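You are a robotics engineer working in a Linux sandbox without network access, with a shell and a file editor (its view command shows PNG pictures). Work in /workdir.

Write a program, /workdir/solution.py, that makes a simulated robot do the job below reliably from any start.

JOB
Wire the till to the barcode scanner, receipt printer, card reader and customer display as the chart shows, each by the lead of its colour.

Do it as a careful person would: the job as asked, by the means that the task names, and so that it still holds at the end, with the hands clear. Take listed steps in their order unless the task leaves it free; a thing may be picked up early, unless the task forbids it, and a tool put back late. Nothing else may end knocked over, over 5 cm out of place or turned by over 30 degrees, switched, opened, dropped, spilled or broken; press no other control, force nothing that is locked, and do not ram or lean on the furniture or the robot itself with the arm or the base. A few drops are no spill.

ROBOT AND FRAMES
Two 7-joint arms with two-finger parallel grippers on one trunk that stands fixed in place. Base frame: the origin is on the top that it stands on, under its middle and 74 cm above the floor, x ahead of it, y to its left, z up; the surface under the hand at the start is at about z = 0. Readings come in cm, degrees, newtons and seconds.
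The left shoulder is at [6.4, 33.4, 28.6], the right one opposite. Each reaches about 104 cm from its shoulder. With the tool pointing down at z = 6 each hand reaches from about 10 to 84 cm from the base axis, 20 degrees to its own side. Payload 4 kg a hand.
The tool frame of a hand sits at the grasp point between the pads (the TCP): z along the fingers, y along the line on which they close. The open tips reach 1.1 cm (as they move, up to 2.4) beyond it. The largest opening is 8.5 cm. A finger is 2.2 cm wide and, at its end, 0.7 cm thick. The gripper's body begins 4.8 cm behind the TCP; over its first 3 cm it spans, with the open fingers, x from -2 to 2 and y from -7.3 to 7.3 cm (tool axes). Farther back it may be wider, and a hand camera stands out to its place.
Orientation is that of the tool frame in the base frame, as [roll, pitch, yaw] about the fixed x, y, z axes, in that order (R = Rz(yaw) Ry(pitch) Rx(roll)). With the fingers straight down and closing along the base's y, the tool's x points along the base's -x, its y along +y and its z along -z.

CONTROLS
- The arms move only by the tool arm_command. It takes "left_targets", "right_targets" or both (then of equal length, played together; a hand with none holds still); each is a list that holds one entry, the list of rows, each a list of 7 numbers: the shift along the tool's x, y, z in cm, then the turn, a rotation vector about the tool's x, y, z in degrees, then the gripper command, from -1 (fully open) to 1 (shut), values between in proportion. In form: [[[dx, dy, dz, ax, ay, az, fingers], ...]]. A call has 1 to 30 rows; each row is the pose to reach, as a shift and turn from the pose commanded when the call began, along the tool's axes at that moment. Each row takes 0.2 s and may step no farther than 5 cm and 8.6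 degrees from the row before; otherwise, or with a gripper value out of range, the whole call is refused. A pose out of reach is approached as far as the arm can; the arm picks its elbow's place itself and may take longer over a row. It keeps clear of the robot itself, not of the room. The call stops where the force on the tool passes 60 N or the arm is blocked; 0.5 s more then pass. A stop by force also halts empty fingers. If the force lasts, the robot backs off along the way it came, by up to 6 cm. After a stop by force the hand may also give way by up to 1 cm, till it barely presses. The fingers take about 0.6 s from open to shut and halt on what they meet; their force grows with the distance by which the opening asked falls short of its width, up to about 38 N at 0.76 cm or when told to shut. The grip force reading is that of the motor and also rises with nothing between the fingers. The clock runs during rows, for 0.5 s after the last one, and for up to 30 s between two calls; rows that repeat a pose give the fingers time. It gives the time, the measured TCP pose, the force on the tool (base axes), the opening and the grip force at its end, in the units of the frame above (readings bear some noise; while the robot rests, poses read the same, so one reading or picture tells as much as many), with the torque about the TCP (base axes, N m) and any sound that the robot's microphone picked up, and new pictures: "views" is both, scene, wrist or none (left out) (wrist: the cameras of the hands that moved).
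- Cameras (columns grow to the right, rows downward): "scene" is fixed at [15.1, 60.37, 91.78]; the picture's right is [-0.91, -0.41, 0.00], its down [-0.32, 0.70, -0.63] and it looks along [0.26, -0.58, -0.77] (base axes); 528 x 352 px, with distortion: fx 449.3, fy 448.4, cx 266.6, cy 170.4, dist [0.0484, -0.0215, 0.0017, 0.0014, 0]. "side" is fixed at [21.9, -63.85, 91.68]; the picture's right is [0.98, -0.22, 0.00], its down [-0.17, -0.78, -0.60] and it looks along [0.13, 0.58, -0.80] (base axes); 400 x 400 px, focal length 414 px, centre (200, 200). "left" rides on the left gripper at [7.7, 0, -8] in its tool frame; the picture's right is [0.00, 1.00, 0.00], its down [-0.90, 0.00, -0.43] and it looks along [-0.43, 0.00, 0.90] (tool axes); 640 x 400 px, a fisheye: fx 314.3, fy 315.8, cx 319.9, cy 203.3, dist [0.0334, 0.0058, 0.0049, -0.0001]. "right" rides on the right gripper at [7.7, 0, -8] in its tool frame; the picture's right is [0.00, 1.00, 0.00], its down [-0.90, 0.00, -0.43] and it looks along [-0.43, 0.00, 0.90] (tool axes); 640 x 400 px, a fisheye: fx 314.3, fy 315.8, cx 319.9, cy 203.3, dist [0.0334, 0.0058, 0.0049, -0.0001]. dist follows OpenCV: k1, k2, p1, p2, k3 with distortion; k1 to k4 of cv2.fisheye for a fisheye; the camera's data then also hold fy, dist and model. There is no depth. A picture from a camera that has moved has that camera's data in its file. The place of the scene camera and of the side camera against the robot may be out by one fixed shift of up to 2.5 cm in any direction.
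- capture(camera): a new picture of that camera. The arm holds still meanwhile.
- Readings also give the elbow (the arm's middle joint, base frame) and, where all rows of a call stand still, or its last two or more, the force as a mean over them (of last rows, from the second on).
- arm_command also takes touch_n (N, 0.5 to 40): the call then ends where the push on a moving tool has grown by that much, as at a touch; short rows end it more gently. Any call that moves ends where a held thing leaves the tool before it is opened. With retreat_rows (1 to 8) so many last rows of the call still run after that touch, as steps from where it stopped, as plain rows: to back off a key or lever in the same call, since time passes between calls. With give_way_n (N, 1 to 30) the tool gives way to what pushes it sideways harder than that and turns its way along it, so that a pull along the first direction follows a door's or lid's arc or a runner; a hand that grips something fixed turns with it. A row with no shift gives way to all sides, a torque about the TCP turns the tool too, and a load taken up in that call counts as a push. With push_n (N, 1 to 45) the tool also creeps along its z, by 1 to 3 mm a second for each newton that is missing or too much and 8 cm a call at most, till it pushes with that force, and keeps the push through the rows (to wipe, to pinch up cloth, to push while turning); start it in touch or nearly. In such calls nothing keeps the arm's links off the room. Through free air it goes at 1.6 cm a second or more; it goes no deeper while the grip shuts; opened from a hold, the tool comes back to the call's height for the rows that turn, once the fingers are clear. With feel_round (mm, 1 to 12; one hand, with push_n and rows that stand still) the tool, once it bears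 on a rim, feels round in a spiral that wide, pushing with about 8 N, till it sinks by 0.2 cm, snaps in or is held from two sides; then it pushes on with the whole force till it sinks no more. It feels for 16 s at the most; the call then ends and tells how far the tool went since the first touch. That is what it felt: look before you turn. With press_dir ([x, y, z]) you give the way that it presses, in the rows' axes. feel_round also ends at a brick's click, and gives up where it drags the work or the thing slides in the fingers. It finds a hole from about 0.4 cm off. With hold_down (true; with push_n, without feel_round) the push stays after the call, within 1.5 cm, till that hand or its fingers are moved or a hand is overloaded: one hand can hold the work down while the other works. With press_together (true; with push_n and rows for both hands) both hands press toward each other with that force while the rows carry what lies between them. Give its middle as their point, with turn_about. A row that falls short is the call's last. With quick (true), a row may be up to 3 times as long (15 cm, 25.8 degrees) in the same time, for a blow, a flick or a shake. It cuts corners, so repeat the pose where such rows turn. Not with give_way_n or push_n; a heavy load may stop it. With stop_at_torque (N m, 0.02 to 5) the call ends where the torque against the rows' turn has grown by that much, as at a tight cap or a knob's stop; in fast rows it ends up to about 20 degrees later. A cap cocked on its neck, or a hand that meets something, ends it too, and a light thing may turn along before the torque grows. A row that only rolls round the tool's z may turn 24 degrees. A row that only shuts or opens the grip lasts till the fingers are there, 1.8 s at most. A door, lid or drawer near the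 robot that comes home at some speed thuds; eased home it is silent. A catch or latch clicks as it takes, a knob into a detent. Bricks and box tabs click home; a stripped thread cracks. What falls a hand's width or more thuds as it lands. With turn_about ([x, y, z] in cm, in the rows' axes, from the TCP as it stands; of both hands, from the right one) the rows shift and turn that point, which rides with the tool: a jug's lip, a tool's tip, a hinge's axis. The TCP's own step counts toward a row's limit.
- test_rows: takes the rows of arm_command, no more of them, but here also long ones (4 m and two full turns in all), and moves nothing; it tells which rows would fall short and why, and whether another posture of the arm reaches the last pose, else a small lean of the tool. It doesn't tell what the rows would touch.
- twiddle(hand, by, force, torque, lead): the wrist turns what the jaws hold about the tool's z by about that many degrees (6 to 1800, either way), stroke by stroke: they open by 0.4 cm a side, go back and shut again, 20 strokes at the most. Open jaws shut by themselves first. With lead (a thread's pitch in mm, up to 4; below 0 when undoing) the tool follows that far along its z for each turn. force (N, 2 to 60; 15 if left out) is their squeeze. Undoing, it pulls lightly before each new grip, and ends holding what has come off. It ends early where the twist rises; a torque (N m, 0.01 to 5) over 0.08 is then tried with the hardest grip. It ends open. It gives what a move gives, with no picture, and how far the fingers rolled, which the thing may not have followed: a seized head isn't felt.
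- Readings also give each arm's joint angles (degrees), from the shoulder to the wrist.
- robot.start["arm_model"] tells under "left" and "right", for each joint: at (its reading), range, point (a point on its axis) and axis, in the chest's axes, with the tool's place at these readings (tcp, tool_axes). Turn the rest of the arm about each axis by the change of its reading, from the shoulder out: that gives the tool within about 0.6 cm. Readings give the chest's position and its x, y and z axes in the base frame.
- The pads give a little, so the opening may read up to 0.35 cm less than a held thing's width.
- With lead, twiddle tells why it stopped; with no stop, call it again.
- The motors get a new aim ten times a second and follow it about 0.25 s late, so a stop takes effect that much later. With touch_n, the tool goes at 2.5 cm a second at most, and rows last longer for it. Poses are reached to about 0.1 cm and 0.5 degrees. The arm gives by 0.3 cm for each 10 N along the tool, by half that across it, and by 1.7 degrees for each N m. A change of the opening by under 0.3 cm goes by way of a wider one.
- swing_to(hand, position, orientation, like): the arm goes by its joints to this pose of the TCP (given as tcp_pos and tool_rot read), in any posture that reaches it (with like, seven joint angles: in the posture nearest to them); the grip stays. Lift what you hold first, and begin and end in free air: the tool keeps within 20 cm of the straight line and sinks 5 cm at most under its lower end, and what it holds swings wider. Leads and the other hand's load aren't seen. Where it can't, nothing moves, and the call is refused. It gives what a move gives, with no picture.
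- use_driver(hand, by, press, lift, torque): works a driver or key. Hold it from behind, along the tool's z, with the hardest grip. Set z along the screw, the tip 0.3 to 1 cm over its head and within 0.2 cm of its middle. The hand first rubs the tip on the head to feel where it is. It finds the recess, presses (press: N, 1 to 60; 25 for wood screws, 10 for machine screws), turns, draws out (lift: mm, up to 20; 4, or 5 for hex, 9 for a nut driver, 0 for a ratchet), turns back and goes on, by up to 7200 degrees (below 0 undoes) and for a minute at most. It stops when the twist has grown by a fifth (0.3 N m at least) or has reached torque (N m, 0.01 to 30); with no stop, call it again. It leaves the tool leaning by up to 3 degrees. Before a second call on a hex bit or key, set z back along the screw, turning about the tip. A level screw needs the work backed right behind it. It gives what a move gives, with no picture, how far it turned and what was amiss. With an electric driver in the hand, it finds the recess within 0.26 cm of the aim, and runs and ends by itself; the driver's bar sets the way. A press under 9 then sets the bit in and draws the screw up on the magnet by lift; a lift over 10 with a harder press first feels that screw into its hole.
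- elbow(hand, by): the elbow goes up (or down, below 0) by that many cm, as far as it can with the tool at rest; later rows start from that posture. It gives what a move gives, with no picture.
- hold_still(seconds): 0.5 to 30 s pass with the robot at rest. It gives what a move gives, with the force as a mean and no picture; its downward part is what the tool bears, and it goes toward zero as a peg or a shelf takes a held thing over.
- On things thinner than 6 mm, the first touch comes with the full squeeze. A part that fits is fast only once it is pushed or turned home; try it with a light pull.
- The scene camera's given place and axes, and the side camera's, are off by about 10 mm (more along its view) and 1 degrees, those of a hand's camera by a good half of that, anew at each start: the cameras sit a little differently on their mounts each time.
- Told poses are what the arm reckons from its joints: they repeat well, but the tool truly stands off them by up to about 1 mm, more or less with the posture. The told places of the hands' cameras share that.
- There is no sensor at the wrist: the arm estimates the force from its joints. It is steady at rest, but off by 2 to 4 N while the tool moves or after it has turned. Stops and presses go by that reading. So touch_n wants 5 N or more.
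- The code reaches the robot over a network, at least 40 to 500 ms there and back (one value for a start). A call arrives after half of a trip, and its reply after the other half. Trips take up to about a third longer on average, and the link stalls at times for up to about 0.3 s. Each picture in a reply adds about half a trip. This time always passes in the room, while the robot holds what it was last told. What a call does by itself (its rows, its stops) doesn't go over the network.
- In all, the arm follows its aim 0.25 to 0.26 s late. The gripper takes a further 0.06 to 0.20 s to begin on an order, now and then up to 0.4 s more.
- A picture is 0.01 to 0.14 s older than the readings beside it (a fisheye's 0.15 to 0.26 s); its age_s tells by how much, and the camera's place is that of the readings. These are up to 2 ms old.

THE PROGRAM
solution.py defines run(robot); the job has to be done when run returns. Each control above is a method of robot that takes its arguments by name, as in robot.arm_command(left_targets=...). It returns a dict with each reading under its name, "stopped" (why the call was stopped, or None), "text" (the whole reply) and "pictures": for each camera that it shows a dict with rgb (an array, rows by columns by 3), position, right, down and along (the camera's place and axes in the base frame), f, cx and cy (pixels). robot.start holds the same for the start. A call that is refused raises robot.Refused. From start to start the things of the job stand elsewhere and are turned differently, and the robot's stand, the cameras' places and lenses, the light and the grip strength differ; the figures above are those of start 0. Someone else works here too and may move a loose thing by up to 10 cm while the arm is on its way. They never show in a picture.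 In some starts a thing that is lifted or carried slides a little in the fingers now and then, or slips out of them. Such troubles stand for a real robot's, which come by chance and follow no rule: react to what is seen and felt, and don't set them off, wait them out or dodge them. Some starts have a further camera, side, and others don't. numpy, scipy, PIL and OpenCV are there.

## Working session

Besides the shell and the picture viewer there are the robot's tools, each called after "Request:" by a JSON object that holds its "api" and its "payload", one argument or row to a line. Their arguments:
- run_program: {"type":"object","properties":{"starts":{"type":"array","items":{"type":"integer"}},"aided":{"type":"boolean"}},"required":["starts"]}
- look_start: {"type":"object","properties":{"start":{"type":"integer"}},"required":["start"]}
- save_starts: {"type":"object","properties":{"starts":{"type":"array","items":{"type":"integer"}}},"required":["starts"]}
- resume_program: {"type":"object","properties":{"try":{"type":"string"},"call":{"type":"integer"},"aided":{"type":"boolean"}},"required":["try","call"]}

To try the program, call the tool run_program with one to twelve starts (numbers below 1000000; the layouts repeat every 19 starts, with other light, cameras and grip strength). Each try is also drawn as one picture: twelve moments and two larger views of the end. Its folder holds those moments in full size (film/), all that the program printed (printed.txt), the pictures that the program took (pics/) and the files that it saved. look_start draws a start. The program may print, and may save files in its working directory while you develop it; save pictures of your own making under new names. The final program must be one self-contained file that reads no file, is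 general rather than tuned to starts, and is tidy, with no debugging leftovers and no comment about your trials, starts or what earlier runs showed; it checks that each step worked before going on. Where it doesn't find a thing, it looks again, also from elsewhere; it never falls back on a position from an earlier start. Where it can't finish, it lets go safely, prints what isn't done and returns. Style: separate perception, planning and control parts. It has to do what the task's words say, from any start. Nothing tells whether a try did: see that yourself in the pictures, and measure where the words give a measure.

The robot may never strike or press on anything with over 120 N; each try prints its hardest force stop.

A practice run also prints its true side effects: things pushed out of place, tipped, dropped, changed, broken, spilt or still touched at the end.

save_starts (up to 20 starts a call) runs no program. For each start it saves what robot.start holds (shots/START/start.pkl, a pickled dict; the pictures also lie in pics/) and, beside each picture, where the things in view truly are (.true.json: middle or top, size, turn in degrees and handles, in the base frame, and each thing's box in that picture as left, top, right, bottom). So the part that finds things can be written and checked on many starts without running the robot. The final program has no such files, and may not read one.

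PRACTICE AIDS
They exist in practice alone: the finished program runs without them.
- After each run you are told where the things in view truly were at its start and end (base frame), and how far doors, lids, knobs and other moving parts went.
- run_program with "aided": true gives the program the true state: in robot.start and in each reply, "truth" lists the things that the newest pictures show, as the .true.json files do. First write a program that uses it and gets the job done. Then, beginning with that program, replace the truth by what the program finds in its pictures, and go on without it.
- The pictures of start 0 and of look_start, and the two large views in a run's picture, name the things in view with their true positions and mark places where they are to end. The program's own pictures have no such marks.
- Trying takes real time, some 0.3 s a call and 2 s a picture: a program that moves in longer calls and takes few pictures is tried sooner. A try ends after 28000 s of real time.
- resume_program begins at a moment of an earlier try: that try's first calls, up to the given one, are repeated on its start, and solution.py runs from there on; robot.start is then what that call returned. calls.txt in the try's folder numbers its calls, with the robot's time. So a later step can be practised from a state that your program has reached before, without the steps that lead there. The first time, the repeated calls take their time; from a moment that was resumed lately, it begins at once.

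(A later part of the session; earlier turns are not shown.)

```bash
cd /workdir && cat src/e_bench* src/g_grasps*
```

```text
# ======================================================================================
# Perception: what is known of the desk
# ======================================================================================

MOST_GAP, MOST_SKEW = 0.15, 4.0     # of a plug that is fully home


def seated_pose(socket, short=0.0):
    """The pose of a plug that is home in the socket, or short of it by so much."""
    return level_pose(socket.p - (socket.shape.length / 2 + short) * ahead(socket.heading), socket.heading)


def combined(old, new):
    """Two measurements of one socket as one."""
    best, other = sorted((old, new), key=lambda s: s.error)
    share = best.error ** 2 / (best.error ** 2 + other.error ** 2)
    return replace(best, p=best.p + share * (other.p - best.p), views=old.views + new.views,
                   heading=best.heading + share * float(wrap(other.heading - best.heading)),
                   tint=np.average([old.tint, new.tint], axis=0, weights=[len(old.views), len(new.views)]))


class Bench:
    """The sockets and plugs seen so far, and which socket each end of each lead belongs in."""

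    def __init__(self):
        self.sockets = []       # all that were seen, before they are told apart
        self.ports = {}         # (colour, TILL or DEVICE) -> Socket
        self.filled = set()     # the ports that hold their plug
        self.proud = {}         # of those, the ones whose plug isn't fully home -> by how much it stands out
        self.plugs = []         # the loose plugs
        self.drapes = {}        # colour -> a place where that lead lies over an appliance
        self.missed = []        # the plugs that a close look didn't confirm
        self.shifts = Counter()  # colour -> how often that lead was shifted since it was last plugged in
        self.tried = []         # where the fingers have shifted or missed a plug

    def note_sockets(self, view):
        for socket in find_sockets(view):
            twins = [s for s in self.sockets if np.linalg.norm(s.p - socket.p) < 2.5]
            self.sockets = [s for s in self.sockets if s not in twins] + [reduce(combined, twins, socket)]

    def stands_alone(self, socket):
        return all(other is socket or np.linalg.norm(other.p - socket.p) > 7.5 for other in self.sockets)

    def till_sockets(self):
        """The sockets that stand close together on one front, with that front's heading."""
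        close = [s for s in self.sockets if not self.stands_alone(s)]

        def row_of(socket):
            places = seated_pose(socket).local([s.p for s in close]) - (socket.shape.length / 2, 0.0, 0.0)
            return [s for s, (x, y, _) in zip(close, places) if abs(x) < 0.8 + 0.06 * abs(y) and abs(y) < 21.0]

        row = max(map(row_of, close), key=len, default=[])
        if len(row) < len(COLOURS):
            return row
        row = sorted(row, key=lambda s: s.error)[:len(COLOURS)]
        points = np.array([s.p for s in row])
        normal = np.linalg.svd(points[:, :2] - points[:, :2].mean(axis=0))[2][1]
        normal *= np.sign(normal @ ahead(row[0].heading)[:2])
        return [replace(s, heading=float(np.degrees(np.arctan2(normal[1], normal[0])))) for s in row]

    def device_socket(self, colour):
        matching = (s for s in self.sockets if s.stripe == colour)
        return min(matching, key=lambda s: (not self.stands_alone(s), s.error), default=None)

    def row(self):
        """The till's sockets and then the devices' own, once all eight are found; before that, none."""
        till, devices = self.till_sockets(), [self.device_socket(colour) for colour in COLOURS]
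        if None in devices or Counter(s.shape for s in till) != Counter(SHAPES.values()):
            return []
        return till + devices if min(np.linalg.norm(t.p - d.p) for t, d in product(till, devices)) > 2.5 else []

    def lookalikes(self):
        """The sockets that only their labels tell apart, from right to left."""
        row = self.row()
        return sorted((s for s in row if sum(other.shape == s.shape for other in row) > 2), key=lambda s: s.p[1])

    def work_out_wiring(self, margin):
        """Pairs each device with the till's socket that bears the same word. False if not by that margin."""
        row = self.row()
        till, devices, words = row[:len(COLOURS)], row[len(COLOURS):], {s: label_of(s) for s in row}
        ranking = sorted(((sum(likeness(words[t], words[d]) for t, d in zip(order, devices)), order)
                          for order in permutations(till)
                          if all(t.shape == d.shape for t, d in zip(order, devices))), key=lambda r: -r[0])
        print("wiring", [round(r[0], 2) for r in ranking])
        if not row or ranking[0][0] - ranking[1][0] < margin:
            return False
        for colour, socket, device in zip(COLOURS, ranking[0][1], devices):
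            self.ports[colour, TILL], self.ports[colour, DEVICE] = socket, device
        self.plugs = [plug for plug in self.plugs if self.before_row(plug.pose.p, plug.view)]
        return True

    def note_drapes(self):
        views = {view for socket in self.ports.values() for view in socket.views}
        for colour in COLOURS:
            places = [place for view, socket in product(views, self.ports.values())
                      for place in draped_on(view, socket, colour)]
            if len(places) > 15:
                self.drapes[colour] = np.median(places, axis=0)

    def open_ports(self, colour=None):
        return [port for port in self.ports if port not in self.filled and colour in (None, port[0])]

    def refresh(self, port, view):
        """Measures a port's socket anew. False if it isn't seen about where it was; a moved device is followed."""
        old = self.ports[port]

        def matches(socket):
            return (socket.shape == old.shape and np.linalg.norm(socket.p - old.p) < 2.5
                    or (socket.stripe, DEVICE) == port)

        guesses = (replace(old, p=old.p + by * ahead(old.heading)) for by in (0.0, 0.5, -0.5, 1.0, -1.0))
        seen = (next(filter(None, (measure_socket(view, guess) for guess in guesses)), None)
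                or next(filter(matches, find_sockets(view)), None))
        if seen is None:
            return False
        moved = np.linalg.norm(seen.p - old.p)
        self.ports[port] = combined(old, seen) if moved < 0.4 else seen
        if port[1] == TILL and moved < 0.8:
            self.ports[port] = replace(self.ports[port], heading=old.heading)
        return moved < 2.5

    def check(self, port, view, just_pressed=False):
        """Whether the view shows the port's plug in its socket; reopens the port if it shows the socket empty.

        Where a plug sits just after it was pressed home is the mark for later checks.
        """
        socket = self.ports[port]
        if view is None or not shows(view, Plug(port[0], seated_pose(socket))):
            return False
        sits = seating(view, socket, port[0])
        print("  check", port, None if sits is None else sits.round(2))
        gap, aside, skew = (np.inf, 0.0, 0.0) if sits is None else sits
        self.proud.pop(port, None)
        if gap < 0.65:
            if just_pressed and abs(skew) < MOST_SKEW:
                self.ports[port] = replace(socket, p=socket.face(-aside, 0.0) - gap * ahead(socket.heading))
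            elif gap > MOST_GAP or abs(skew) > MOST_SKEW:
                self.proud[port] = gap
            return True
        self.refresh(port, view)
        if self.ports[port] is not socket:
            self.filled.discard(port)
        elif port[1] == DEVICE:
            self.follow_plug(port, view)
        elif gap < 1.5:
            self.proud[port] = gap
        return False

    def follow_plug(self, port, view):
        """Follows a device that was moved with its plug in it; a view from elsewhere has to bear that out."""
        socket = self.ports[port]
        fits = [fit_plug([view], guess, ON_DESK) for guess in plug_guesses(view, port[0], SOCKET_HEIGHT)
                if np.linalg.norm(guess.pose.p - socket.p) < 7.0 and abs(wrap(guess.pose.heading - socket.heading)) < 40.0]
        plug = max(fits, key=lambda fit: fit.score, default=None)
        if plug is not None and plug.score > DOUBTFUL:
            self.ports[port] = replace(socket, p=plug.pose.carry((plug.shape.length / 2, 0, 0)), heading=plug.pose.heading)

    def blocks(self, with_plugs):
        """Boxes on the desk that cover the appliances and the seated plugs: (frame, half sizes)."""
        for (colour, end), socket in self.ports.items():
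            width, setback, height = TILL_OUTLINE if end == TILL else DEVICE_OUTLINES[colour]
            frame = level_pose(socket.p * (1, 1, 0) + DEPTH * ahead(socket.heading), socket.heading)
            yield frame, (DEPTH, width / 2, FRONT_HEIGHT)
            yield frame, (DEPTH - setback, width / 2, height)
            if with_plugs and (colour, end) in self.filled:
                shape = socket.shape
                yield frame, (DEPTH + shape.length + BOOT[0] + 0.5, shape.width / 2, SOCKET_HEIGHT + shape.height / 2)

    def clearance(self, points, with_plugs=True):
        """The least distance of the points from the appliances and the seated plugs; negative inside."""
        least = np.inf
        for frame, half in self.blocks(with_plugs):
            beyond = np.abs(frame.local(points)) - half
            least = min(least, np.min(np.linalg.norm(np.maximum(beyond, 0.0), axis=-1)
                                      + np.minimum(beyond.max(axis=-1), 0.0)))
        return least

    def before_row(self, point, view=None):
        """Whether a point lies on the robot's side of the appliances' backs, in none and seen through none of them."""
        if not self.ports:
            return True
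        till = self.ports[COLOURS[0], TILL]
        return ((point - till.p) @ ahead(till.heading) < 10.0 and self.clearance(point[None], False) > 0.0
                and (view is None or self.clearance(np.linspace(point, view.pose.p, 30), False) > -1.0))

    def seats(self, colour):
        """The poses of a lead's plugs that are home."""
        return [seated_pose(self.ports[port]) for port in self.filled if port[0] == colour]

    def span(self, colour, point):
        """How much of a lead it takes to get from its seated plugs to the point."""
        return sum(np.linalg.norm(point - seat.p) for seat in self.seats(colour))

    def note_plugs(self, view, lenient=False):
        """Takes in the loose plugs that the view shows, and forgets those that it should have shown.

        A doubtful outline counts only where a plug was before, or when lenient.
        """
        for colour in COLOURS:
            known = [plug for plug in self.plugs if plug.colour == colour]
            seats, fits, kept = self.seats(colour), find_plugs(view, colour), []
            sure = [plug for plug in fits if plug.score > SURE]
            hidden = [plug for plug in known if not shows(view, plug)]
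            doubtful = [plug for plug in fits if SURE >= plug.score > DOUBTFUL
                        and (lenient or any(overlapping(plug, old) for old in known))]
            for plug in sure + hidden + doubtful:
                if (self.before_row(plug.pose.p, plug.view) and not any(overlapping(plug, other) for other in kept)
                        and (plug in hidden or not any(in_line(view, plug.pose.p, seat) for seat in seats))):
                    kept.append(plug)
            limit = 2 - len(seats) if self.ports else None
            self.plugs = [plug for plug in self.plugs if plug.colour != colour] + kept[:limit]

    def suppose_plug(self, views, colour):
        """Notes a plug that can't be made out: at the spot where its cable most plainly comes to an end."""
        spots = [(spot, view) for view in views for spot in cable_spots(view, colour) if self.before_row(spot.p, view)]
        points = np.array([spot.p for spot, _ in spots])

        def doubt(spot):
            x, y, _ = spot.local(points).T
            along = (np.abs(y) < np.abs(x)) & (np.abs(x) < 6.0)
            return (np.sum(along & (x > 0.5)) / (1.0 + np.sum(along & (x < 0.0))) + 1.0 / (1.0 + np.sum(along & (x < 0.0)))
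                    + 9.0 * (0.0 < self.span(colour, spot.p) < 8.0) + 0.3 * self.misses(colour, spot.p))

        if spots:
            spot, view = min(spots, key=lambda s: doubt(s[0]))
            self.plugs.append(Plug(colour, spot.nudged([1.5, 0, SHAPES[colour].height / 2, 0, 0, 0]), view=view))

    def misses(self, colour, point):
        """How often a plug of this colour was expected near this place and then not made out."""
        return sum(plug.colour == colour and np.linalg.norm(plug.pose.p - point) < 4.0 for plug in self.missed)

    def buried(self, plug):
        """Whether a plug that a close look didn't confirm is likely to lie there under other leads."""
        misses, others = self.misses(plug.colour, plug.pose.p), [p for p in self.plugs if p.colour == plug.colour]
        if any(other.score > SURE and np.linalg.norm(other.pose.p - plug.pose.p) < 5.0 for other in others):
            return False
        return misses > 2 or not others and (plug.score == 0.0 or misses > 1)

    def forget(self, plug):
        self.plugs = [other for other in self.plugs if not (other.colour == plug.colour and overlapping(other, plug))]

    def tries(self, point):
        """How often the fingers have worked at this place without getting a plug ready."""
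        return sum(np.linalg.norm((point - tried)[:2]) < 0.8 for tried in self.tried)


def shows(view, plug):
    """Whether the view has the plug's place in plain sight."""
    corners = plug.pose.carry(np.concatenate(plug_parts(plug.shape)))
    return view.distance(plug.pose.p) < 36.0 and view.sees(corners).all()


def in_line(view, point, seat):
    """Whether a point lies on the camera's line of sight to a plug at the seat."""
    rays = seat.carry(grid(np.arange(-2.4, 1.5, 0.6), [0.0], [0.0])) - view.pose.p
    return np.min(np.linalg.norm(np.cross(point - view.pose.p, rays), axis=1) / np.linalg.norm(rays, axis=1)) < 1.5


def seating(view, socket, colour):
    """How far a plug stands out of its socket, to the left and askew; None if the view shows no plug there."""
    seat = seated_pose(socket)
    plug = fit_plug([view], Plug(colour, seat), (0.8, 0.5, 0.03, 0.0, 1.0, 8.0))
    return seat.step_to(plug.pose)[[0, 1, 5]] * (-1, 1, 1) if plug.score > DOUBTFUL else None

# ======================================================================================
# Planning: grasps
# ======================================================================================

TRAVEL_HEIGHT, LIFT_HEIGHT, CLOSE_HEIGHT = 18.0, 12.0, 8.5      # of the TCP; the last is for a close look
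APPROACH = 3.3                                  # the fingers go the last stretch to a grasp along themselves
STATIONS = (-0.35, -0.1, -0.7, -1.0, -1.3)      # of the pads along a plug that is to be plugged in
< truncated lines 273-443 >
...nt(plug).p + 4.0 * ahead(heading) + TRAVEL_HEIGHT * UP, heading)
            for heading in plug.pose.heading + np.array([0.0, 90.0, -90.0, 180.0])]


def socket_view_pose(socket, aside=0.0, back=7.0, height=TRAVEL_HEIGHT, lean=0.0):
    """The hand before and above the socket, which it sees below its fingers."""
    spot = socket.p * (1, 1, 0) - back * ahead(socket.heading) + aside * leftward(socket.heading)
    return tool_pose(spot + height * UP, socket.heading, lean)


def next_row_view(bench, looked):
    """From where to look next along the row of appliances, as far as its line is known."""
    if not bench.sockets:
        return tool_pose((28.0, 0.0, 24.0), 35.0 * (len(looked) % 3 - 1), 10.0)
    best = min(bench.sockets, key=lambda s: s.error)
    row = replace(best, heading=float(np.median([s.heading for s in bench.sockets])))
    good = [seated_pose(row).local(s.p)[1] for s in bench.sockets if s.error < 0.12]
    known = [seated_pose(row).local(s.p)[1] for s in bench.sockets]
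    before = [seated_pose(row).local(pose.p)[1] for pose in looked]

    def need(aside):
        unseen = min([abs(aside - y) for y in good] + [12.0])
        beyond = max(aside - max(known), min(known) - aside, 0.0)
        return unseen - 0.7 * max(beyond - 10.0, 0.0) - sum(max(14.0 - abs(aside - y), 0.0) for y in before)

    return socket_view_pose(row, max(np.arange(-90.0, 91.0, 2.0), key=need), back=9.0, lean=15.0)


def till_front(bench):
    """A socket that stands for the middle of the till's front."""
    sockets = [bench.ports[colour, TILL] for colour in COLOURS]
    return replace(sockets[0], p=np.mean([socket.p for socket in sockets], axis=0))


def search_poses(bench):
    """Places from which to look down on the desk before the row, the likeliest first."""
    places = ((0, 10), (22, 10), (-22, 10), (10, 24), (-10, 24), (42, 10), (-42, 10), (30, 26), (-30, 26))
    return [socket_view_pose(till_front(bench), aside, back, 24.0, -12.0) for aside, back in places]


def plugging_route(plug, socket):
    """The tool's way from above the plug, down to it and on to the socket."""
    tool = body_grasps(plug)[0].tool
    home = seated_pose(socket) @ plug.pose.inverse() @ tool
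    return through(overhead_poses(plug)[0], tool, at_height(tool, LIFT_HEIGHT), socket_view_pose(socket), home)


def undraping_route(bench, tool, place):
    """The way by which a held plug lifts its lead off the appliance at that place, and draws it clear."""
    inward = ahead(till_front(bench).heading)
    spots = [place * (1, 1, 0) - back * inward for back in (12.0, 20.0)]
    return [Pose(spot * max(1.0, (FOOT_ROOM + 6.0) / np.linalg.norm(spot)) + 38.0 * UP, tool.R) for spot in spots]


def awkwardness(bench, plug):
    """How much trouble it looks to be to take the plug as it lies."""
    if cornered(bench, plug):
        return 4.0
    if direct_grasp(bench, [plug.view], plug) is not None:
        return 0.0
    grasps = handling_grasps(plug, trace_cable(plug.view, plug, length=6.0))
    return 1.5 + 1.5 * min([cost for cost, _ in rated(bench, [plug.view], plug, grasps)] + [2.0])


def task_cost(bench, plug, port, now):
    """How little it suits to put this plug into this port next, apart from how it lies.

    Half-done and draped leads come first, and the till before a device, which a pull on its lead would drag.
    """
    socket, colour = bench.ports[port], plug.colour
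    seat, task = seated_pose(socket), assign(plugging_route(plug, socket), now)
    cost = 0.1 * min(task.cost if task else np.inf, 40.0) + 0.05 * np.linalg.norm(plug.pose.p - socket.p)
    cost += 2.0 * (plug.score <= SURE) + 2.0 * (port[1] == DEVICE)
    cost -= 12.0 * (len(bench.open_ports(colour)) == 1) + 8.0 * (colour in bench.drapes)
    filled = [bench.ports[c, end].p for c, end in bench.filled if end == TILL]
    cost += 1.5 * (min((np.linalg.norm(p - bench.ports[colour, TILL].p) for p in filled), default=0.0) > 8.0)
    far_end = bench.ports[colour, DEVICE if port[1] == TILL else TILL]
    for other in bench.plugs:
        x, y, _ = seat.local(other.pose.p)
        if other.colour != colour:
            cost += np.exp(-(y / 3.0) ** 2 - (x / 12.0) ** 2)
        elif other is not plug:
            cost += 1.0 * (plug.pose.local(other.pose.p)[1] * seat.local(far_end.p)[1] < 0.0)
            cost -= 2.5 * (bench.clearance(other.pose.p[None], False) < 7.0)
    return cost


def next_task(bench, failures, now):
    """The plug and the port to go on with; None if no plug is known for any open port."""
    options = []
    for plug in (plug for plug in bench.plugs if bench.open_ports(plug.colour)):
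        trouble = awkwardness(bench, plug)
        options += [(trouble + task_cost(bench, plug, port, now) + 3.0 * failures[port], (plug, port))
                    for port in bench.open_ports(plug.colour)]
    return min(options, key=lambda option: option[0])[1] if options else None


# ======================================================================================
# Planning: moving a plug to where it can be taken
# ======================================================================================

@dataclass
class Manoeuvre:
    """A plug moved on the desk, in a grasp or, with none, raked by the shut fingers."""
    cost: float
    task: Assignment
    route: list
    grasp: Grasp
    result: Plug


def cheapest(*manoeuvres):
    return min(filter(None, manoeuvres), key=lambda manoeuvre: manoeuvre.cost, default=None)


def frames_round(frame, trailing):
    """Level frames near one; for a plug that trails behind its cable, only those that draw it back."""
    ways = ([(180.0 + bend, bend) for bend in range(-60, 61, 20)] if trailing
            else product(range(0, 360, 30), (0.0, -35.0, 35.0)))
    return [frame.nudged([*distance * ahead(bearing), 0.0, 0.0, twist])
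            for (bearing, twist), distance in product(ways, (4.0, 6.0, 8.0, 11.0, 14.0))]


def frames_before_till(bench):
    """Level frames all over the desk before the till, facing it."""
    front = till_front(bench)
    middle = level_pose(front.p * (1, 1, 0), front.heading)
    return [middle.nudged([x, y, 0, 0, 0, 0]) for x, y in grid(np.arange(-25.0, -8.0, 3.0), np.arange(-30.0, 31.0, 3.0))]


def clear_spots(bench, views, plug, grasp, frames, origin, margin=7.0):
    """Where the grasp could lay the plug down, the clearest and nearest to origin first: (grasp, plug) there."""
    others, spots = neighbours(bench, plug), []
    around = grasp.frame.carry(grid(np.arange(-6.0, 3.0, 0.2), np.arange(-3.0, 3.0, 0.2), [0.3]))
    dragged = [colour for colour in COLOURS if plug.view.sample(plug.view.colour[colour], around).max() > 0.8]

    def strain(colour, frame, limit):
        return max(bench.span(colour, frame.p) - max(limit, bench.span(colour, grasp.frame.p)), 0.0)

    for frame in frames:
        grip, there = replace(grasp, frame=frame), replace(plug, pose=frame @ grasp.frame.inverse() @ plug.pose)
        if (bench.before_row(there.pose.p) and not strain(plug.colour, frame, LEAD_REACH)
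                and min(np.linalg.norm(there.pose.p), np.linalg.norm(frame.p) + 3.0, from_feet(there.pose.p)) > FOOT_ROOM
                and room(bench, [grip.tool], grasp.opening) > 0.8 and room(bench, [body_grasps(there)[0].tool], 3.3) > 2.0):
            way = origin.step_to(frame)
            cost = (taken_area(views, footprint(there), (-2.6, 2.8), (-2.4, 2.5), plug.colour, fine=False)
                    + taken_area(views, frame, (-1.4, 1.5), (-1.5, 1.6), plug.colour, fine=False)
                    + 0.3 * taken_area(views, footprint(there), (-1.8, 1.2), (-2.4, 2.5), fine=False)
                    + 6.0 * any_within(others, footprint(there), 3.5, 3.2) + 2.0 * bench.tries(there.pose.p)
                    + 0.03 * margin * max(margin - bench.clearance(there.pose.p[None], False), 0.0)
                    + 2.0 * sum(strain(colour, frame, NEARLY_TAUT) for colour in dragged)
                    + 0.12 * np.linalg.norm(way[:3]) + 0.008 * abs(way[5]))
            spots.append((cost, grip, there))
    return [spot[1:] for spot in sorted(spots, key=lambda spot: spot[0])]


def plan_shift(bench, plug, grasps, socket, now):
    """The best way to lift a plug to where it can be taken to its socket, or to draw it clear by its cable."""
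    views = [plug.view]
    grasps = sorted(rated(bench, views, plug, grasps), key=lambda r: r[0])
    reachable = (r for r in grasps if assign(through(at_height(r[1].tool, TRAVEL_HEIGHT), r[1].tool), now))
    for cost, grasp in islice(reachable, 6):
        trailing = trails(plug, grasp)
        for frames in [frames_round(grasp.frame, trailing)] + [frames_before_till(bench)] * (not trailing):
            spots = clear_spots(bench, views, plug, grasp, frames, grasp.frame)
            useful = (spot for spot in spots[:60] if trailing or assign(plugging_route(spot[1], socket), now))
            for grip, there in islice(useful, 8):
                route, lift = [grasp.tool, grasp.tool.shifted(lift_off(plug, grasp))], 2.0 * UP
                if not trailing:
                    lift = np.clip(0.35 * np.linalg.norm(grip.frame.p - grasp.frame.p), 3.0, 10.0) * UP
                    route.append(route[-1].shifted(lift - UP))
                route += [grip.tool.shifted(lift), grip.tool]
                task = assign(through(at_height(route[0], TRAVEL_HEIGHT), *route), now)
                if task is not None and room(bench, through(*route, pace=2.0), grasp.width) > 0.2:
                    return Manoeuvre(cost, task, route, grasp, there)
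    return None


def plan_rake(bench, plug, now):
    """The best way to scrape a plug away from a front with the shut fingers; None if there is none."""
    socket = min(bench.ports.values(), key=lambda s: np.linalg.norm(s.p - plug.pose.p))
    inward, options = ahead(socket.heading), []
    pull = -np.clip(8.0 - bench.clearance(plug.pose.p[None], False), 3.0, 7.0) * inward
    spots = [(footprint(plug, x).p, r) for x, r in ((0.0, plug.shape.width / 2), (-2.5, BOOT[2]), (1.8, 0.5))]
    spots += [(frame.p, CABLE_RADIUS) for frame in trace_cable(plug.view, plug)[1:12:2]]
    sides = plug.pose.carry(grid(np.linspace(-0.5, 0.5, 11), [-0.5, 0.5], [0.0]) * (plug.shape.length, plug.shape.width, 0))
    for (rank, (spot, radius)), short in product(enumerate(spots), np.arange(0.0, 1.6, 0.15)):
        x, y, _ = level_pose(spot, socket.heading).local(sides).T
        tips = spot + (np.max(x[np.abs(y) < 0.8], initial=radius) + PAD_HALF + 0.25 - short) * inward + 0.3 * UP
        start = tool_pose(tips, socket.heading, 10.0).nudged([0, 0, -finger_reach(0.0), 0, 0, 0])
        if room(bench, line(start.shifted(-0.1 * pull), start.shifted(pull), pace=1.0), 0.0) > 0.15:
            swept = taken_area([plug.view], level_pose(spot, socket.heading), (-4.0, 2.8), (-1.0, 1.0), plug.colour)
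            worn = bench.tries(start.p) + 0.3 * bench.shifts[plug.colour]
            options.append((0.3 + 0.6 * short + 0.04 * rank + 0.05 * swept + worn, start))
    for cost, start in sorted(options, key=lambda option: option[0])[:6]:
        route = [start, start.shifted(pull)]
        task = assign(through(at_height(start, TRAVEL_HEIGHT), *route), now)
        if task is not None:
            return Manoeuvre(cost, task, route, None, replace(plug, pose=plug.pose.shifted(0.7 * pull)))
    return None


def plan_manoeuvre(bench, plug, socket, now):
    best = cheapest(plan_shift(bench, plug, handling_grasps(plug, trace_cable(plug.view, plug)), socket, now),
                    plan_rake(bench, plug, now) if cornered(bench, plug) else None)
    return best or plan_tug(bench, plug.view, plug.colour, plug.pose.p, now)


def plan_tug(bench, view, colour, point, now):
    """The best way to draw a lead by its cable away from a point; None if there is none."""
    there = Plug(colour, level_pose(point * (1, 1, 0), 0.0), view=view)
    return plan_shift(bench, there, tugging_grasps(bench, view, colour, point), None, now)


def plan_laying(bench, view, load, margin):
    """The tool's way to a clear spot near the hand on which to lay its load, and the plug there."""
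    arm = load.arm
    below = level_pose(arm.pose.p * (1, 1, 0), tool_heading(arm.pose))
    for frames in [below] + frames_round(below, False), frames_before_till(bench):
        for grip, there in clear_spots(bench, [view], load.plug, load.grasp, frames, below, margin)[:40]:
            route = [at_height(grip.tool, TRAVEL_HEIGHT), grip.tool.shifted(2.5 * UP), grip.tool]
            way = through(arm.pose, *route)
            if room(bench, way, grip.opening) > 0.5 and np.isfinite(plan_postures(arm.hand, way, start=arm.joints)[1]):
                return route, there
    return None


# ======================================================================================
# Planning: turning over a plug that lies on its narrow side
# ======================================================================================

@dataclass
class Handover:
    """The hands meet in the air, a quarter turn apart about the plug: the giver at offer, the taker at take."""
    giver: Assignment
    offer: Pose
    taker: Assignment
    take: Pose


def handover_grasps(plug):
    """The giver's grasp, which leans out over the plug's tip, and the taker's as it would be on the desk."""
    width, height = plug.shape.width, plug.shape.height
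    return (Grasp(footprint(plug, 1.2), height, height + 1.4, tilt=(0.0, 25.0)),
            Grasp(footprint(plug, -1.0), width, width + 1.2))


def plan_handover(bench, plug, socket, now):
    """The best way to pass the plug to a hand that can take it to the socket; None if there is none."""
    (grasp, hold), options = handover_grasps(plug), []
    down = [at_height(grasp.tool, TRAVEL_HEIGHT), *picking_way(grasp)]
    held = plug.pose.inverse() @ hold.tool
    places = grid((24.0, 30.0, 36.0), np.arange(-20.0, 21.0, 10.0), (-30.0, 0.0, 30.0))
    for (giver, taker), (x, y, heading) in product(permutations(HANDS), places):
        meeting = level_pose((x, y, 15.0), heading).nudged([0.0, 0.0, 0.0, -45.0 * SIDE[taker], 0.0, 0.0])
        offer, take = meeting @ rolled(plug, -90.0 * SIDE[taker]).pose.inverse() @ grasp.tool, meeting @ held
        if (bench.span(plug.colour, meeting.p) < LEAD_REACH and room(bench, down, grasp.opening) > 0.25
                and room(bench, [offer, take], hold.opening) > 3.0):
            giving = assign(through(*down, offer, backed(offer, 12.0)), {giver: now[giver]})
            taking = giving and assign(through(backed(take, 12.0), take, socket_view_pose(socket),
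                                               seated_pose(socket) @ held), {taker: now[taker]})
            if taking is not None:
                cost = giving.cost + taking.cost + 0.1 * np.linalg.norm(meeting.p - plug.pose.p)
                options.append((cost, Handover(giving, offer, taking, take)))
    return min(options, key=lambda option: option[0])[1] if options else None
```

```bash
cd /workdir && sed -n 1,185p src/g_grasps.py
```

```text
# ======================================================================================
# Planning: grasps
# ======================================================================================

TRAVEL_HEIGHT, LIFT_HEIGHT, CLOSE_HEIGHT = 18.0, 12.0, 8.5      # of the TCP; the last is for a close look
APPROACH = 3.3                                  # the fingers go the last stretch to a grasp along themselves
STATIONS = (-0.35, -0.1, -0.7, -1.0, -1.3)      # of the pads along a plug that is to be plugged in
FOOT_ROOM = 18.0                                # no plug is laid down nearer to the robot's columns
CROWDED = 0.12                                  # cm2 of other things that a grasp may disregard


@dataclass
class Grasp:
    """Where the pads close: a level frame on the desk, with x along what they grip."""
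    frame: Pose
    width: float
    opening: float
    crowding: float = 0.0
    tilt: tuple = (0.0, 0.0)    # the hand's roll about that x, and its lean toward it

    @property
    def on_body(self):
        return self.width > 2 * BOOT[1]

    @property
    def tool(self):
        """The tips reach nearly to the desk, but pass over any cables that lie beside a plug's body."""
        if any(self.tilt):
            tips = self.frame.nudged([0.0, 0.0, 0.65 * self.width, *self.tilt, 0.0])
            tool = tips @ tool_pose(finger_reach(self.width) * UP, 0.0)
            lowest = tool.carry(hand_outline(self.opening))[:, 2].min()
            return backed(tool, (lowest - 0.1) / tool.R[2, 2])
        gap = 0.07 if not self.on_body else 0.2 if self.crowding < CROWDED else min(0.5, self.width / 3)
        return tool_pose(self.frame.p + (finger_reach(self.width) + gap) * UP, self.frame.heading)


def footprint(plug, along=0.0):
    return level_pose(plug.pose.p * (1, 1, 0) + along * ahead(plug.pose.heading), plug.pose.heading)


def body_grasps(plug, stations=STATIONS):
    """The grasps by which a plug can be plugged in, the best first."""
    width = plug.shape.width
    return [Grasp(footprint(plug, station), width, width + slack) for slack in (1.6, 1.1, 0.75) for station in stations]


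def handling_grasps(plug, cable):
    """All grasps by which a plug can be moved about, the best first: its body, its boot, its cable."""
    rear = [Grasp(frame, 2 * CABLE_RADIUS, opening) for frame in cable for opening in (2.4, 1.6)]
    return body_grasps(plug) + rear[:4] + body_grasps(plug, (0.6, 1.2, 1.8, -1.8)) + rear[4:]


def tugging_grasps(bench, view, colour, point):
    """Grasps on those stretches of a cable that run toward a point and to no seated plug, the nearest first."""
    starts = [level_pose(view.on_desk(seat.carry((1.0, 0.0, 0.0))), seat.heading) for seat in bench.seats(colour)]
    anchored = [frame.p for start in starts for frame in trace_cable(view, Plug(colour, start), length=25.0)]
    ways = [(spot.local(point)[:2], spot) for spot in cable_spots(view, colour)
            if all(np.linalg.norm(spot.p - p) > 0.8 for p in anchored)]
    toward = sorted(((x + 2.0 * abs(y), spot) for (x, y), spot in ways if 4.5 < x < 18.0 and abs(y) < 0.7 * x),
                    key=lambda way: way[0])
    return [Grasp(spot, 2 * CABLE_RADIUS, opening) for _, spot in toward for opening in (2.4, 2.0, 1.6)]


@cache
def hand_outline(opening):
    """Points on the edges of the fingers, the gripper's body and its camera, in the tool frame."""
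    half, tip = opening / 2, finger_reach(opening)
    z, x, y = np.array([(-24.0, 4.6, 4.6), (-9.5, 4.0, 4.6), (-9.0, 2.0, 6.7), (-7.2, 2.0, max(6.7, half + 3.0)),
                        (tip - 5.1, 1.9, half + 3.15), (tip - 4.3, 1.4, half + 2.8), (tip - 3.3, 1.1, half + 1.5),
                        (tip, 1.1, half + 0.75)]).T
    zs = np.r_[np.arange(z[0], -9.0, 2.0), np.arange(-9.0, tip, 0.5), tip]
    body = [np.column_stack([a * np.interp(zs, z, x), b * np.interp(zs, z, y), zs])
            for a, b in grid([-1, 1], [-1, -0.5, 0, 0.5, 1])]
    return np.concatenate(body + [grid([5.0, 7.5, 10.0], [-2.3, 0.0, 2.3], [-12.0, -9.0, -6.5])])


def room(bench, tools, opening):
    """How clear of the appliances and the seated plugs the hand stays in all of these poses."""
    return bench.clearance(np.concatenate([tool.carry(hand_outline(opening)) for tool in tools]))


def cornered(bench, plug):
    return not any(room(bench, [grasp.tool], grasp.opening) > 0.25 for grasp in body_grasps(plug))


def neighbours(bench, plug):
    """Points all over the other loose plugs."""
    points = [np.zeros((0, 3))]
    for other in bench.plugs:
        if other.colour != plug.colour or not overlapping(other, plug):
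            body, boot, tip = plug_parts(other.shape)
            points.append(other.pose.carry(np.concatenate([body, body * (0.3, 1.0, 1.0), boot, tip])))
    return np.concatenate(points)


def any_within(points, frame, half_length, half_width):
    return bool(np.any(np.all(np.abs(frame.local(points)[:, :2]) < (half_length, half_width), axis=1)))


def taken_area(views, frame, xs, ys, ignored=None, fine=True):
    """How much of a patch of desk no view shows to be clear; the ignored plug or colour counts as clear."""
    dx, dy, zs = (0.2, 0.12, np.arange(0.15, 2.6, 0.3)) if fine else (0.3, 0.3, (0.2, 0.7))
    points = frame.carry(grid(np.arange(*xs, dx), np.arange(*ys, dy), zs))
    taken = np.ones(len(points), bool)
    for view in views:
        uv = view.project(points)
        thing = remap(view.things, uv) > 0.5
        if ignored is not None:
            mask = view.near_colour[ignored] if ignored in COLOURS else silhouette(view, ignored, 1.25)
            thing &= remap(mask, uv) < 0.15
        taken &= thing | (remap(view.free, uv) < 0.99)
    return taken.reshape(-1, len(zs)).any(axis=1).sum() * dx * dy


def crowding(views, grasp, plug):
    """The area of things where the fingers come down, and of what they aren't meant to hold where they close."""
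    half, xs = grasp.opening / 2, (-PAD_HALF - 0.2, PAD_HALF + 0.21)
    inner, own = (min(grasp.width / 2 + 0.25, half - 0.1), plug) if grasp.on_body else (0.0, plug.colour)
    return sum(taken_area(views, grasp.frame, xs, sorted(side * np.array(ys)), ignored)
               for side in (-1, 1) for ys, ignored in (((half - 0.05, half + 0.9), None), ((inner, half), own)))


def rated(bench, views, plug, grasps):
    """Those of the grasps for which the hand has room, each with its cost."""
    others, across = neighbours(bench, plug), plug.pose.carry(grid(crossings(views[0], plug), [0.0], [0.0]))
    for rank, grasp in enumerate(grasps):
        if room(bench, [grasp.tool], grasp.opening) > 0.25:
            grasp = replace(grasp, crowding=crowding(views, grasp, plug))
            barred = (any_within(others, grasp.frame, PAD_HALF + 0.1, grasp.opening / 2 + 0.9)
                      or any_within(across, grasp.frame, PAD_HALF + 0.2, 1.0))
            yield 0.005 * rank + max(grasp.crowding - CROWDED, 0.0) + 2.0 * barred + bench.tries(grasp.frame.p), grasp


def direct_grasp(bench, views, plug, slack=0.0):
    """The best grasp for plugging in; None if the plug had better be moved first, which counts less each time."""
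    cost, grasp = min(rated(bench, views, plug, body_grasps(plug)), key=lambda r: r[0], default=(np.inf, None))
    return grasp if cost < 0.3 + 0.2 * bench.shifts[plug.colour] + slack and plug.score > SURE else None


def picking_way(grasp):
    return [backed(grasp.tool, APPROACH), grasp.tool, at_height(grasp.tool, LIFT_HEIGHT)]


def square_in_hand(tool, plug):
    """The plug in the tool's frame once the pads have centred it and turned it square to them."""
    x, _, z = tool.local(plug.pose.p)
    return Pose(np.array([x, 0.0, z]), turn([0.0, 180.0, 0.0]))


def rolled_grasp(bench, arm, plug, roll):
    """A grasp square to the sides of a plug that lies on its edge; None if the hand can't take one."""
    width = plug.shape.width
    for station in STATIONS if abs(roll) < 65.0 else ():
        grasp = Grasp(footprint(plug, station), width, width + 0.6, tilt=(np.clip(roll + 8.0 * np.sign(roll), -38, 38), 0))
        way = through(at_height(arm.pose, CLOSE_HEIGHT), *picking_way(grasp))
        if room(bench, way, grasp.opening) > 0.2 and np.isfinite(plan_postures(arm.hand, way, start=arm.joints)[1]):
            return grasp
    return None


def trails(plug, grasp):
    """Whether the grasp is so far back on the cable that the plug hangs loose from it."""
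    return np.linalg.norm(grasp.frame.p - plug.pose.p) > 4.0


def lift_off(plug, grasp):
    """The tool's first step off the desk; it draws back where the plug trails, or a lead lies on its front."""
    draw = trails(plug, grasp) or np.any(crossings(plug.view, plug) > plug.pose.local(grasp.frame.p)[0])
    return -3.0 * draw * ahead(grasp.frame.heading) + 1.2 * UP


# ======================================================================================
# Planning: routes, and the order of work
# ======================================================================================

def overhead_poses(plug):
    """The hand at travel height with its camera nearly straight above the plug, first in line with it."""
    return [tool_pose(footprint(plug).p + 4.0 * ahead(heading) + TRAVEL_HEIGHT * UP, heading)
            for heading in plug.pose.heading + np.array([0.0, 90.0, -90.0, 180.0])]


def socket_view_pose(socket, aside=0.0, back=7.0, height=TRAVEL_HEIGHT, lean=0.0):
    """The hand before and above the socket, which it sees below its fingers."""
    spot = socket.p * (1, 1, 0) - back * ahead(socket.heading) + aside * leftward(socket.heading)
```

```bash
cd /workdir && grep -v "^survey\|^#[0-9]* survey" runs/021_start109/printed.txt | cut -c1-200 | sed -n 1,135p
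```

```text
#42 wiring [3.79, 2.28]
#42 ('red', 'till') [42.44 10.03  2.79] -45.1 0.05
#42 ('red', 'device') [66.64 37.37  2.77] -44.0 0.05
#42 ('yellow', 'till') [50.64 18.2   2.78] -45.1 0.04
#42 ('yellow', 'device') [58.28 28.26  2.81] -46.2 0.04
#42 ('blue', 'till') [46.54 14.08  2.79] -45.1 0.05
#42 ('blue', 'device') [28.75  0.58  2.79] -59.9 0.07
#42 ('green', 'till') [38.34  5.94  2.79] -45.1 0.05
#42 ('green', 'device') [ 20.07 -12.27   2.79] -45.1 0.08
#42 ('green', 'till') [43.8 22.9  0.6] -144 0.93 ('right', 4.6)
#55   grip [-0.4  0.   0. ] 2.8 0.0 width 1.2
#59   sight True [38.34  5.94  2.79] -45.1 [38.34  5.94  2.79] -45.1
#62   slip [-0.05 -0.5 ] 1.2
#62   line up [-0.    0.05 -0.    0.    0.    0.  ]
      #65 arm_command snap None
#65   push {'push_n': 20.0} [-0.1  -0.09  0.05 -0.31  1.1   0.62] [-16.4, 12.9, -0.4] snap
#69   check ('green', 'till') [-0.22 -0.01  0.03]
#69 ('green', 'device') [40.6 27.1  0.6] -126 0.94 ('right', 7.7)
#77   grip [-0.4 -0.  -0. ] 2.8 0.0 width 1.17
#83   sight True [ 20.07 -12.27   2.79] -45.1 [ 20.09 -12.27   2.79] -45.0
#86   slip [-0.03 -0.93] 1.17
#86   line up [ 0.02  0.01 -0.    0.    0.    0.  ]
      #89 arm_command snap None
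#89   push {'push_n': 20.0} [-0.08 -0.02  0.   -0.    0.6   0.24] [-16.5, 12.3, 0.3] snap
#93   check ('green', 'device') [-0.24  0.03 -0.07]
#93 ('red', 'till') [24.3 14.3  0.6] 76 0.93 ('right', 6.6)
#102   grip [-1.3 -0.   0. ] 2.8 0.07 width 1.71
#106   sight True [42.44 10.03  2.79] -45.1 [42.44 10.03  2.79] -45.1
#109   slip [-0.1   0.81] 1.68
#109   line up [ 0.06 -0.02 -0.    0.    0.    0.  ]
      #112 arm_command snap None
#112   push {'push_n': 20.0} [-0.13 -0.01  0.03 -0.01  1.1   0.81] [-11.9, 15.2, 1.0] snap
#116   check ('red', 'till') [-0.06  0.04  0.81]
#116 ('red', 'device') [19.3 15.6  0.5] 63 0.95 None
#118   shift 0.5 [16.4  9.7  2.4] [18.5  6.3  2.4] right 0.94
#128   grip [-6.4  0.  -0. ] 1.6 0.41 width 0.27
      #131 arm_command None stopped in row 5 (right hand): the force on the tool changed by as much as was asked; the commanded pose now lies on the row's line, as far along as the tool got
#133 ('red', 'device') [15.1 11.7  0.6] 122 0.72 None
#136   stale [(array([16.1, 20.6,  0.6]), 85, 0.94)]
#136 ('red', 'device') [16.1 20.6  0.6] 85 0.94 None
#138   shift 0.02 [15.8 20.3  2.5] [21.8  7.6  2.5] right 0.94
#143   grip [-0.3  0.   0. ] 2.8 0.1 width 1.68
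#149 ('red', 'device') [22.1  7.9  0.6] 50 0.72 ('left', 12.3)
#166   grip [-1.3  0.   0. ] 3.3 0.79 width 1.71
#170   sight True [66.64 37.37  2.77] -44.0 [66.63 37.38  2.78] -44.0
#173   slip [-0.04 -2.32] 1.71
#173   line up [-0. -0. -0.  0.  0. -0.]
#176   push {'push_n': 20.0} [1.83 0.06 0.02 0.1  0.3  0.09] [-4.5, 4.7, -1.0] 
      #177 arm_command snap None
#177   push {'push_n': 20.0} [ 2.16  0.21 -0.1  -0.2   1.4   0.1 ] [-16.7, 11.4, 1.8] snap
#181   check ('red', 'device') [-0.16 -0.03 -0.93]
#181 ('blue', 'till') [48.5 35.8  0.7] -159 0.96 ('left', 6.3)
#190   grip [-1.3  0.   0. ] 2.35 0.19 width 1.59
#194   sight True [46.54 14.08  2.79] -45.1 [46.53 14.07  2.79] -45.1
#197   slip [0.05 1.52] 1.59
#197   line up [ 0.04 -0.04 -0.    0.    0.    0.  ]
      #200 arm_command snap None
#200   push {'push_n': 20.0} [-0.02  0.02 -0.04 -0.2   1.1   0.02] [-14.2, 12.7, 7.9] snap
#204   check ('blue', 'till') [ 0.   -0.03 -0.19]
#204 ('blue', 'device') [41.4 38.7  0.7] -132 0.96 ('left', 6.9)
#212   grip [-0.4  0.  -0. ] 3.2 0.0 width 1.59
#216   sight True [28.75  0.58  2.79] -59.9 [28.75  0.54  2.79] -59.8
#219   slip [0.03 0.83] 1.59
#219   line up [ 0.05 -0.03 -0.    0.    0.   -0.  ]
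#222   push {'push_n': 20.0} [ 1.97 -0.04 -0.02 -0.    0.3   0.04] [-1.4, 2.3, -1.6] 
      #223 arm_command snap None
#223   push {'push_n': 20.0} [ 2.32 -0.06  0.01  0.2   1.1   0.03] [-10.5, 17.9, 7.2] snap
#227   check ('blue', 'device') [-0.08 -0.02  0.74]
#227 ('yellow', 'till') [31.5 22.9  0.5] 24 0.86 ('right', 6.9)
#243   aside 0.5660000000000001 True
#243   shift 0.32 [19.7 19.8  2.4] [16.3 17.6  2.4] right 0.87
#247   grip [-12.1   1.9 -11. ] 2.4 0.0 width 0.33
#252 ('yellow', 'till') [26.6 24.6  0.6] 44 0.72 ('right', 5.0)
#255   stale [(array([34.7, 20.8,  0.6]), 91, 0.94), (array([27.8, 21.7,  0.6]), 17, 0.94)]
#255 ('yellow', 'till') [34.7 20.8  0.6] 91 0.94 ('right', 5.1)
#259   aside 0.619 True
#259   shift 0.62 [31.6 16.7  2.4] [32.6 20.5  2.4] left 0.92
#270   grip [  -4.     3.2 -138. ] 2.4 0.5 width 0.33
      #271 arm_command pop stopped in row 3 (left hand): the force on the tool changed by as much as was asked; the commanded pose now lies on the row's line, as far along as the tool got
#274   SETBACK the yellow lead is caught
#278   check ('green', 'device') [ 0.02 -0.07 -0.71]
#278   check ('blue', 'device') [0.02 0.02 0.43]
#280   check ('blue', 'till') [0.03 0.06 0.45]
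#280   check ('green', 'till') [ 0.01 -0.03 -0.26]
#282   check ('red', 'till') [ 1.54 -0.2  -4.46]
#285   check ('red', 'device') [ 0.02  0.   -0.65]
#287 search {'red'} [37. 19. 24.]
#289 search {'red'} [53. 35. 24.]
#289 ('red', 'till') [40.7 11.1  0.5] -46 0.91 ('left', 3.2)
#297   grip [-0.7  0.   0. ] 3.3 0.0 width 2.01
#297   roll -20.833640135905057
#297   SETBACK the fingers don't hold the red plug by its sides
#299   put away [30.4 15.   0.6]
#305 ('red', 'till') [30.4 15.   0.6] -50 0.72 ('left', 3.5)
#307   shift 0.0 [29.1 15.9  2.5] [37.1 16.   2.5] left 0.5
#312   grip [-0.3  0.   0. ] 3.3 0.05 width 1.68
#318 ('red', 'till') [37.4 15.9  0.6] -24 0.72 ('left', 3.5)
#321   stale []
#323 search {'red'} [37. 19. 24.]
#323 ('red', 'till') [44.5 18.6  0.6] -13 0.79 ('left', 2.8)
#325   stale []
#327 search {'red'} [37. 19. 24.]
#327 ('red', 'till') [44.6 18.3  0.6] 35 0.9 ('left', 3.9)
#329   stale []
#329   SETBACK there is no way to uncover the red plug
#331 search {'red'} [37. 19. 24.]
#331 ('red', 'till') [44.5 18.3  0.6] 30 0.67 ('left', 3.7)
#333   stale [(array([45.9, 30.8,  0.6]), -141, 0.62)]
#333   shift 3.06 [38.4 20.5  2.4] [30.4 20.   2.4] left 0.67
      #336 arm_command None stopped in row 3 (left hand): the force on the tool changed by as much as was asked; the commanded pose now lies on the row's line, as far along as the tool got
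#336   SETBACK the left fingers came down on something
#337 ('red', 'till') [45.9 30.8  0.6] -141 0.62 ('left', 5.3)
#339   stale [(array([26.7, 11.9,  0.6]), -134, 0.74)]
#339 ('red', 'till') [26.7 11.9  0.6] -134 0.74 ('left', 5.2)
#341   stale []
#343 search {'red'} [37. 19. 24.]
#345 search {'red'} [53. 35. 24.]
#345 ('red', 'till') [37.9 17.7  0.6] -175 0.74 ('left', 6.2)
#347   shift 0.3 [42.9 22.3  2.4] [42.1 30.3  2.4] left 0.48
#351   grip [ -6.   -2.8 120. ] 1.6 0.17 width 0.27
#356 ('red', 'till') [35.6 30.3  0.6] 156 0.72 ('left', 7.8)
#362   stale []
#365 search {'red'} [37. 19. 24.]
#365 ('red', 'till') [37.9 23.7  0.6] -136 0.74 ('left', 4.9)
#367   shift 0.28 [41.1 26.3  2.4] [40.  30.2  2.4] left 0.76
#371   grip [-4.8 -0.8 15. ] 1.6 0.22 width 0.24
#376 ('red', 'till') [40.9 25.4  0.6] -88 0.72 ('left', 3.6)
#379   stale []
#381 search {'red'} [37. 19. 24.]
#383 search {'red'} [53. 35. 24.]
#387 search {'red'} [22.  4. 24.]
#390 search {'red'} [35. 36. 24.]
#392 search {'red'} [20. 22. 24.]
#397 search {'red'} [67. 49. 24.]
#397 ('red', 'till') [37.1 24.9  0.6] 83 0.68 ('left', 7.8)
```

```bash
cd /workdir && grep -v "^survey\|^#[0-9]* survey" runs/021_start109/printed.txt | cut -c1-160 | sed -n 136,215p; cat dev/pics.py; ls runs/021_start109 runs/021_start109/film
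```

```text
#401   stale [(array([37.8, 24.2,  0.6]), -106, 0.56)]
#401 ('red', 'till') [37.8 24.2  0.6] -106 0.56 ('left', 4.8)
#406   aside 2.162 True
#406   shift 0.24 [40.6 31.9  2.4] [43.6 34.6  2.4] left 0.5
#410   grip [ -8.2   0.9 -53.1] 2.4 0.02 width 0.33
#415 ('red', 'till') [43.6 26.6  0.6] -83 0.72 ('left', 4.3)
#418   stale []
#418   shift 2.07 [40.5 30.   2.4] [36.6 29.1  2.4] left 0.72
#422   grip [-3.7 -2.7 35.5] 1.6 2.18 width 0.33
      #425 arm_command None stopped in row 6 (left hand): the force on the tool changed by as much as was asked; the commanded pose now lies on the row's line, 
#430 ('red', 'till') [37.4 23.6  0.6] 86 0.7 ('left', 6.4)
#434   aside 2.024 True
#434   shift 0.02 [44.1 33.2  2.4] [46.6 36.4  2.4] left 0.49
#438   grip [  9.9  -5.5 128.5] 2.4 0.0 width 0.33
#443 ('red', 'till') [43.5 25.2  0. ] 20 0.72 ('left', 5.4)
#447   stale [(array([38. , 23.2,  0.6]), -107, 0.76)]
#447   SETBACK there is no way to uncover the red plug
#447 ('yellow', 'device') [34.1 31.9  0.6] 168 0.93 ('left', 5.4)
#455   grip [-0.3  0.  -0. ] 3.3 0.0 width 1.68
#459   sight True [58.28 28.26  2.81] -46.2 [58.29 28.26  2.81] -46.4
#462   slip [0.03 0.24] 1.71
#462   line up [ 0.03 -0.04 -0.    0.    0.    0.  ]
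      #465 arm_command snap None
#465   push {'push_n': 20.0} [ 0.12  0.08 -0.01 -0.4   1.1   0.42] [-13.8, 11.8, 4.5] snap
#469   check ('yellow', 'device') [ 0.01 -0.04  0.17]
#469 ('yellow', 'till') [29.7 33.5  0.6] 87 0.92 None
#472   shift 0.0 [29.6 32.9  2.5] [35.6 32.5  2.5] right 0.94
#484   grip [-0.4  0.   0. ] 3.3 0.0 width 1.71
#490 ('yellow', 'till') [35.8 32.7  0.6] 50 0.72 ('left', 8.5)
#507   grip [-0.4 -0.   0. ] 3.3 0.1 width 1.68
#512   sight True [50.64 18.2   2.78] -45.1 [50.62 18.2   2.79] -45.1
#515   slip [-0.04 -0.34] 1.71
#515   line up [-0.01 -0.1  -0.    0.    0.    0.  ]
      #518 arm_command snap None
#518   push {'push_n': 20.0} [-0.08  0.1   0.04 -0.1   1.1   0.12] [-13.2, 13.7, 4.1] snap
#522   check ('yellow', 'till') [-0.09 -0.04 -0.18]
#522 ('red', 'till') [39.  24.3  0.6] -167 0.84 ('left', 7.3)
#529   aside 1.028 True
#529   shift 1.03 [36.8 25.8  2.4] [30.8 13.1  2.4] left 0.79
#533   grip [ 1.8 -2.  81. ] 1.6 0.65 width 0.33
      #536 arm_command pop None
      #537 arm_command None stopped in row 10 (left hand): the force on the tool changed by as much as was asked; the commanded pose now lies on the row's line,
#549   check ('green', 'device') [ 0.03 -0.   -0.77]
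#549   check ('blue', 'device') [0.06 0.09 0.94]
#551   check ('blue', 'till') [-0.01  0.19  0.26]
#551   check ('yellow', 'till') [ 0.05  0.2  -0.1 ]
#551   check ('green', 'till') [ 0.04  0.09 -1.31]
#559   check ('yellow', 'device') [ 0.02 -0.04  0.1 ]
#559   check ('red', 'device') None
#559 ('red', 'device') [31.8 10.6  0.6] 159 0.72 ('left', 4.5)
#561   stale []
#564 search {'red'} [37. 19. 24.]
#564 ('red', 'device') [32.8 16.9  0.6] 154 0.93 ('left', 5.1)
#568   aside 1.9949999999999999 True
#568   shift 2.0 [35.5 15.7  2.4] [30.5 12.4  2.4] left 0.93
      #571 arm_command None stopped in row 7 (left hand): the force on the tool changed by as much as was asked; the commanded pose now lies on the row's line, 
#571   SETBACK the left fingers came down on something
#572 ('red', 'device') [32.9 16.9  0.6] 154 0.95 ('left', 3.1)
#576   aside 2.315 True
#576   shift 2.32 [36.5 16.3  2.4] [31.2 10.4  2.4] left 0.94
#580   grip [-3.6 -0.9 42. ] 2.4 2.28 width 0.36
      #583 arm_command pop None
      #584 arm_command None stopped in row 6 (left hand): the force on the tool changed by as much as was asked; the commanded pose now lies on the row's line, 
      #589 swing_to pop None
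#597   check ('green', 'device') [ 0.05  0.04 -1.33]
#597   check ('blue', 'device') [0.07 0.09 0.78]
#599   check ('blue', 'till') [-0.02  0.19  0.66]
#599   check ('yellow', 'till') None
#599   check ('green', 'till') [-0.    0.11 -1.94]
#607   check ('yellow', 'device') None
#607   check ('yellow', 'till') None
#607 ('red', 'device') [27.9  8.8  0.6] -169 0.72 ('left', 4.0)
#609   stale [(array([32.6, 23.5,  0.6]), 132, 0.75), (array([34.4, 17.9,  0.6]), 74, 0.66)]
#609 ('yellow', 'device') [31.6 23.7  0.6] 4 0.81 ('left', 10.6)
#615   stale []
#615 ('red', 'device') [34.1 16.5  0.6] -91 0.64 ('left', 4.3)
#623   grip [-0.1  0.   0. ] 3.3 2.04 width 1.05
#623   handover ('right', array([25., 18., 16.]), 9.4, 5.5)
#638   grip [1.2 0.  0. ] 2.5 0.0 width 1.11
#651   taken 1.71 1.08 [-0.6, -1.5, 1.6] [0.2, 1.6, -2.8] [ 0.02  0.02 -0.02  0.   -0.07 -0.35]
from util import *
# pics.py run cols scale calls...
L=slim(sys.argv[1]); cols=int(sys.argv[2]); sc=float(sys.argv[3]); ims=[]
ids=[int(a) for a in sys.argv[4:] if '-' not in a]+[i for a in sys.argv[4:] if '-' in a for i in range(int(a.split('-')[0]),min(len(L),int(a.split('-')[1])+1))]
for i in sorted(ids):
    for h,p in L[i]['pictures'].items():
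        if not os.path.exists(p['file']): continue
        im=cv2.imread(p['file'])
        if h in HANDS: im=im[::-1,::-1]
        im=cv2.resize((255*(im/255)**.8).astype(np.uint8),(int(640*sc),int(400*sc)),interpolation=cv2.INTER_CUBIC if sc>1 else cv2.INTER_AREA)
        cv2.putText(im,f'#{i} {h}',(5,18),0,0.6,(0,255,255),2); ims.append(im)
montage(ims,cols)
runs/021_start109:
calls.txt
film
film.png
pics
printed.txt
slim.pkl
solution.py

runs/021_start109/film:
00_0s.png
01_81s.png
02_135s.png
03_220s.png
04_367s.png
05_576s.png
06_940s.png
07_1167s.png
08_1440s.png
09_1776s.png
10_2201s.png
11_2658s.png
```

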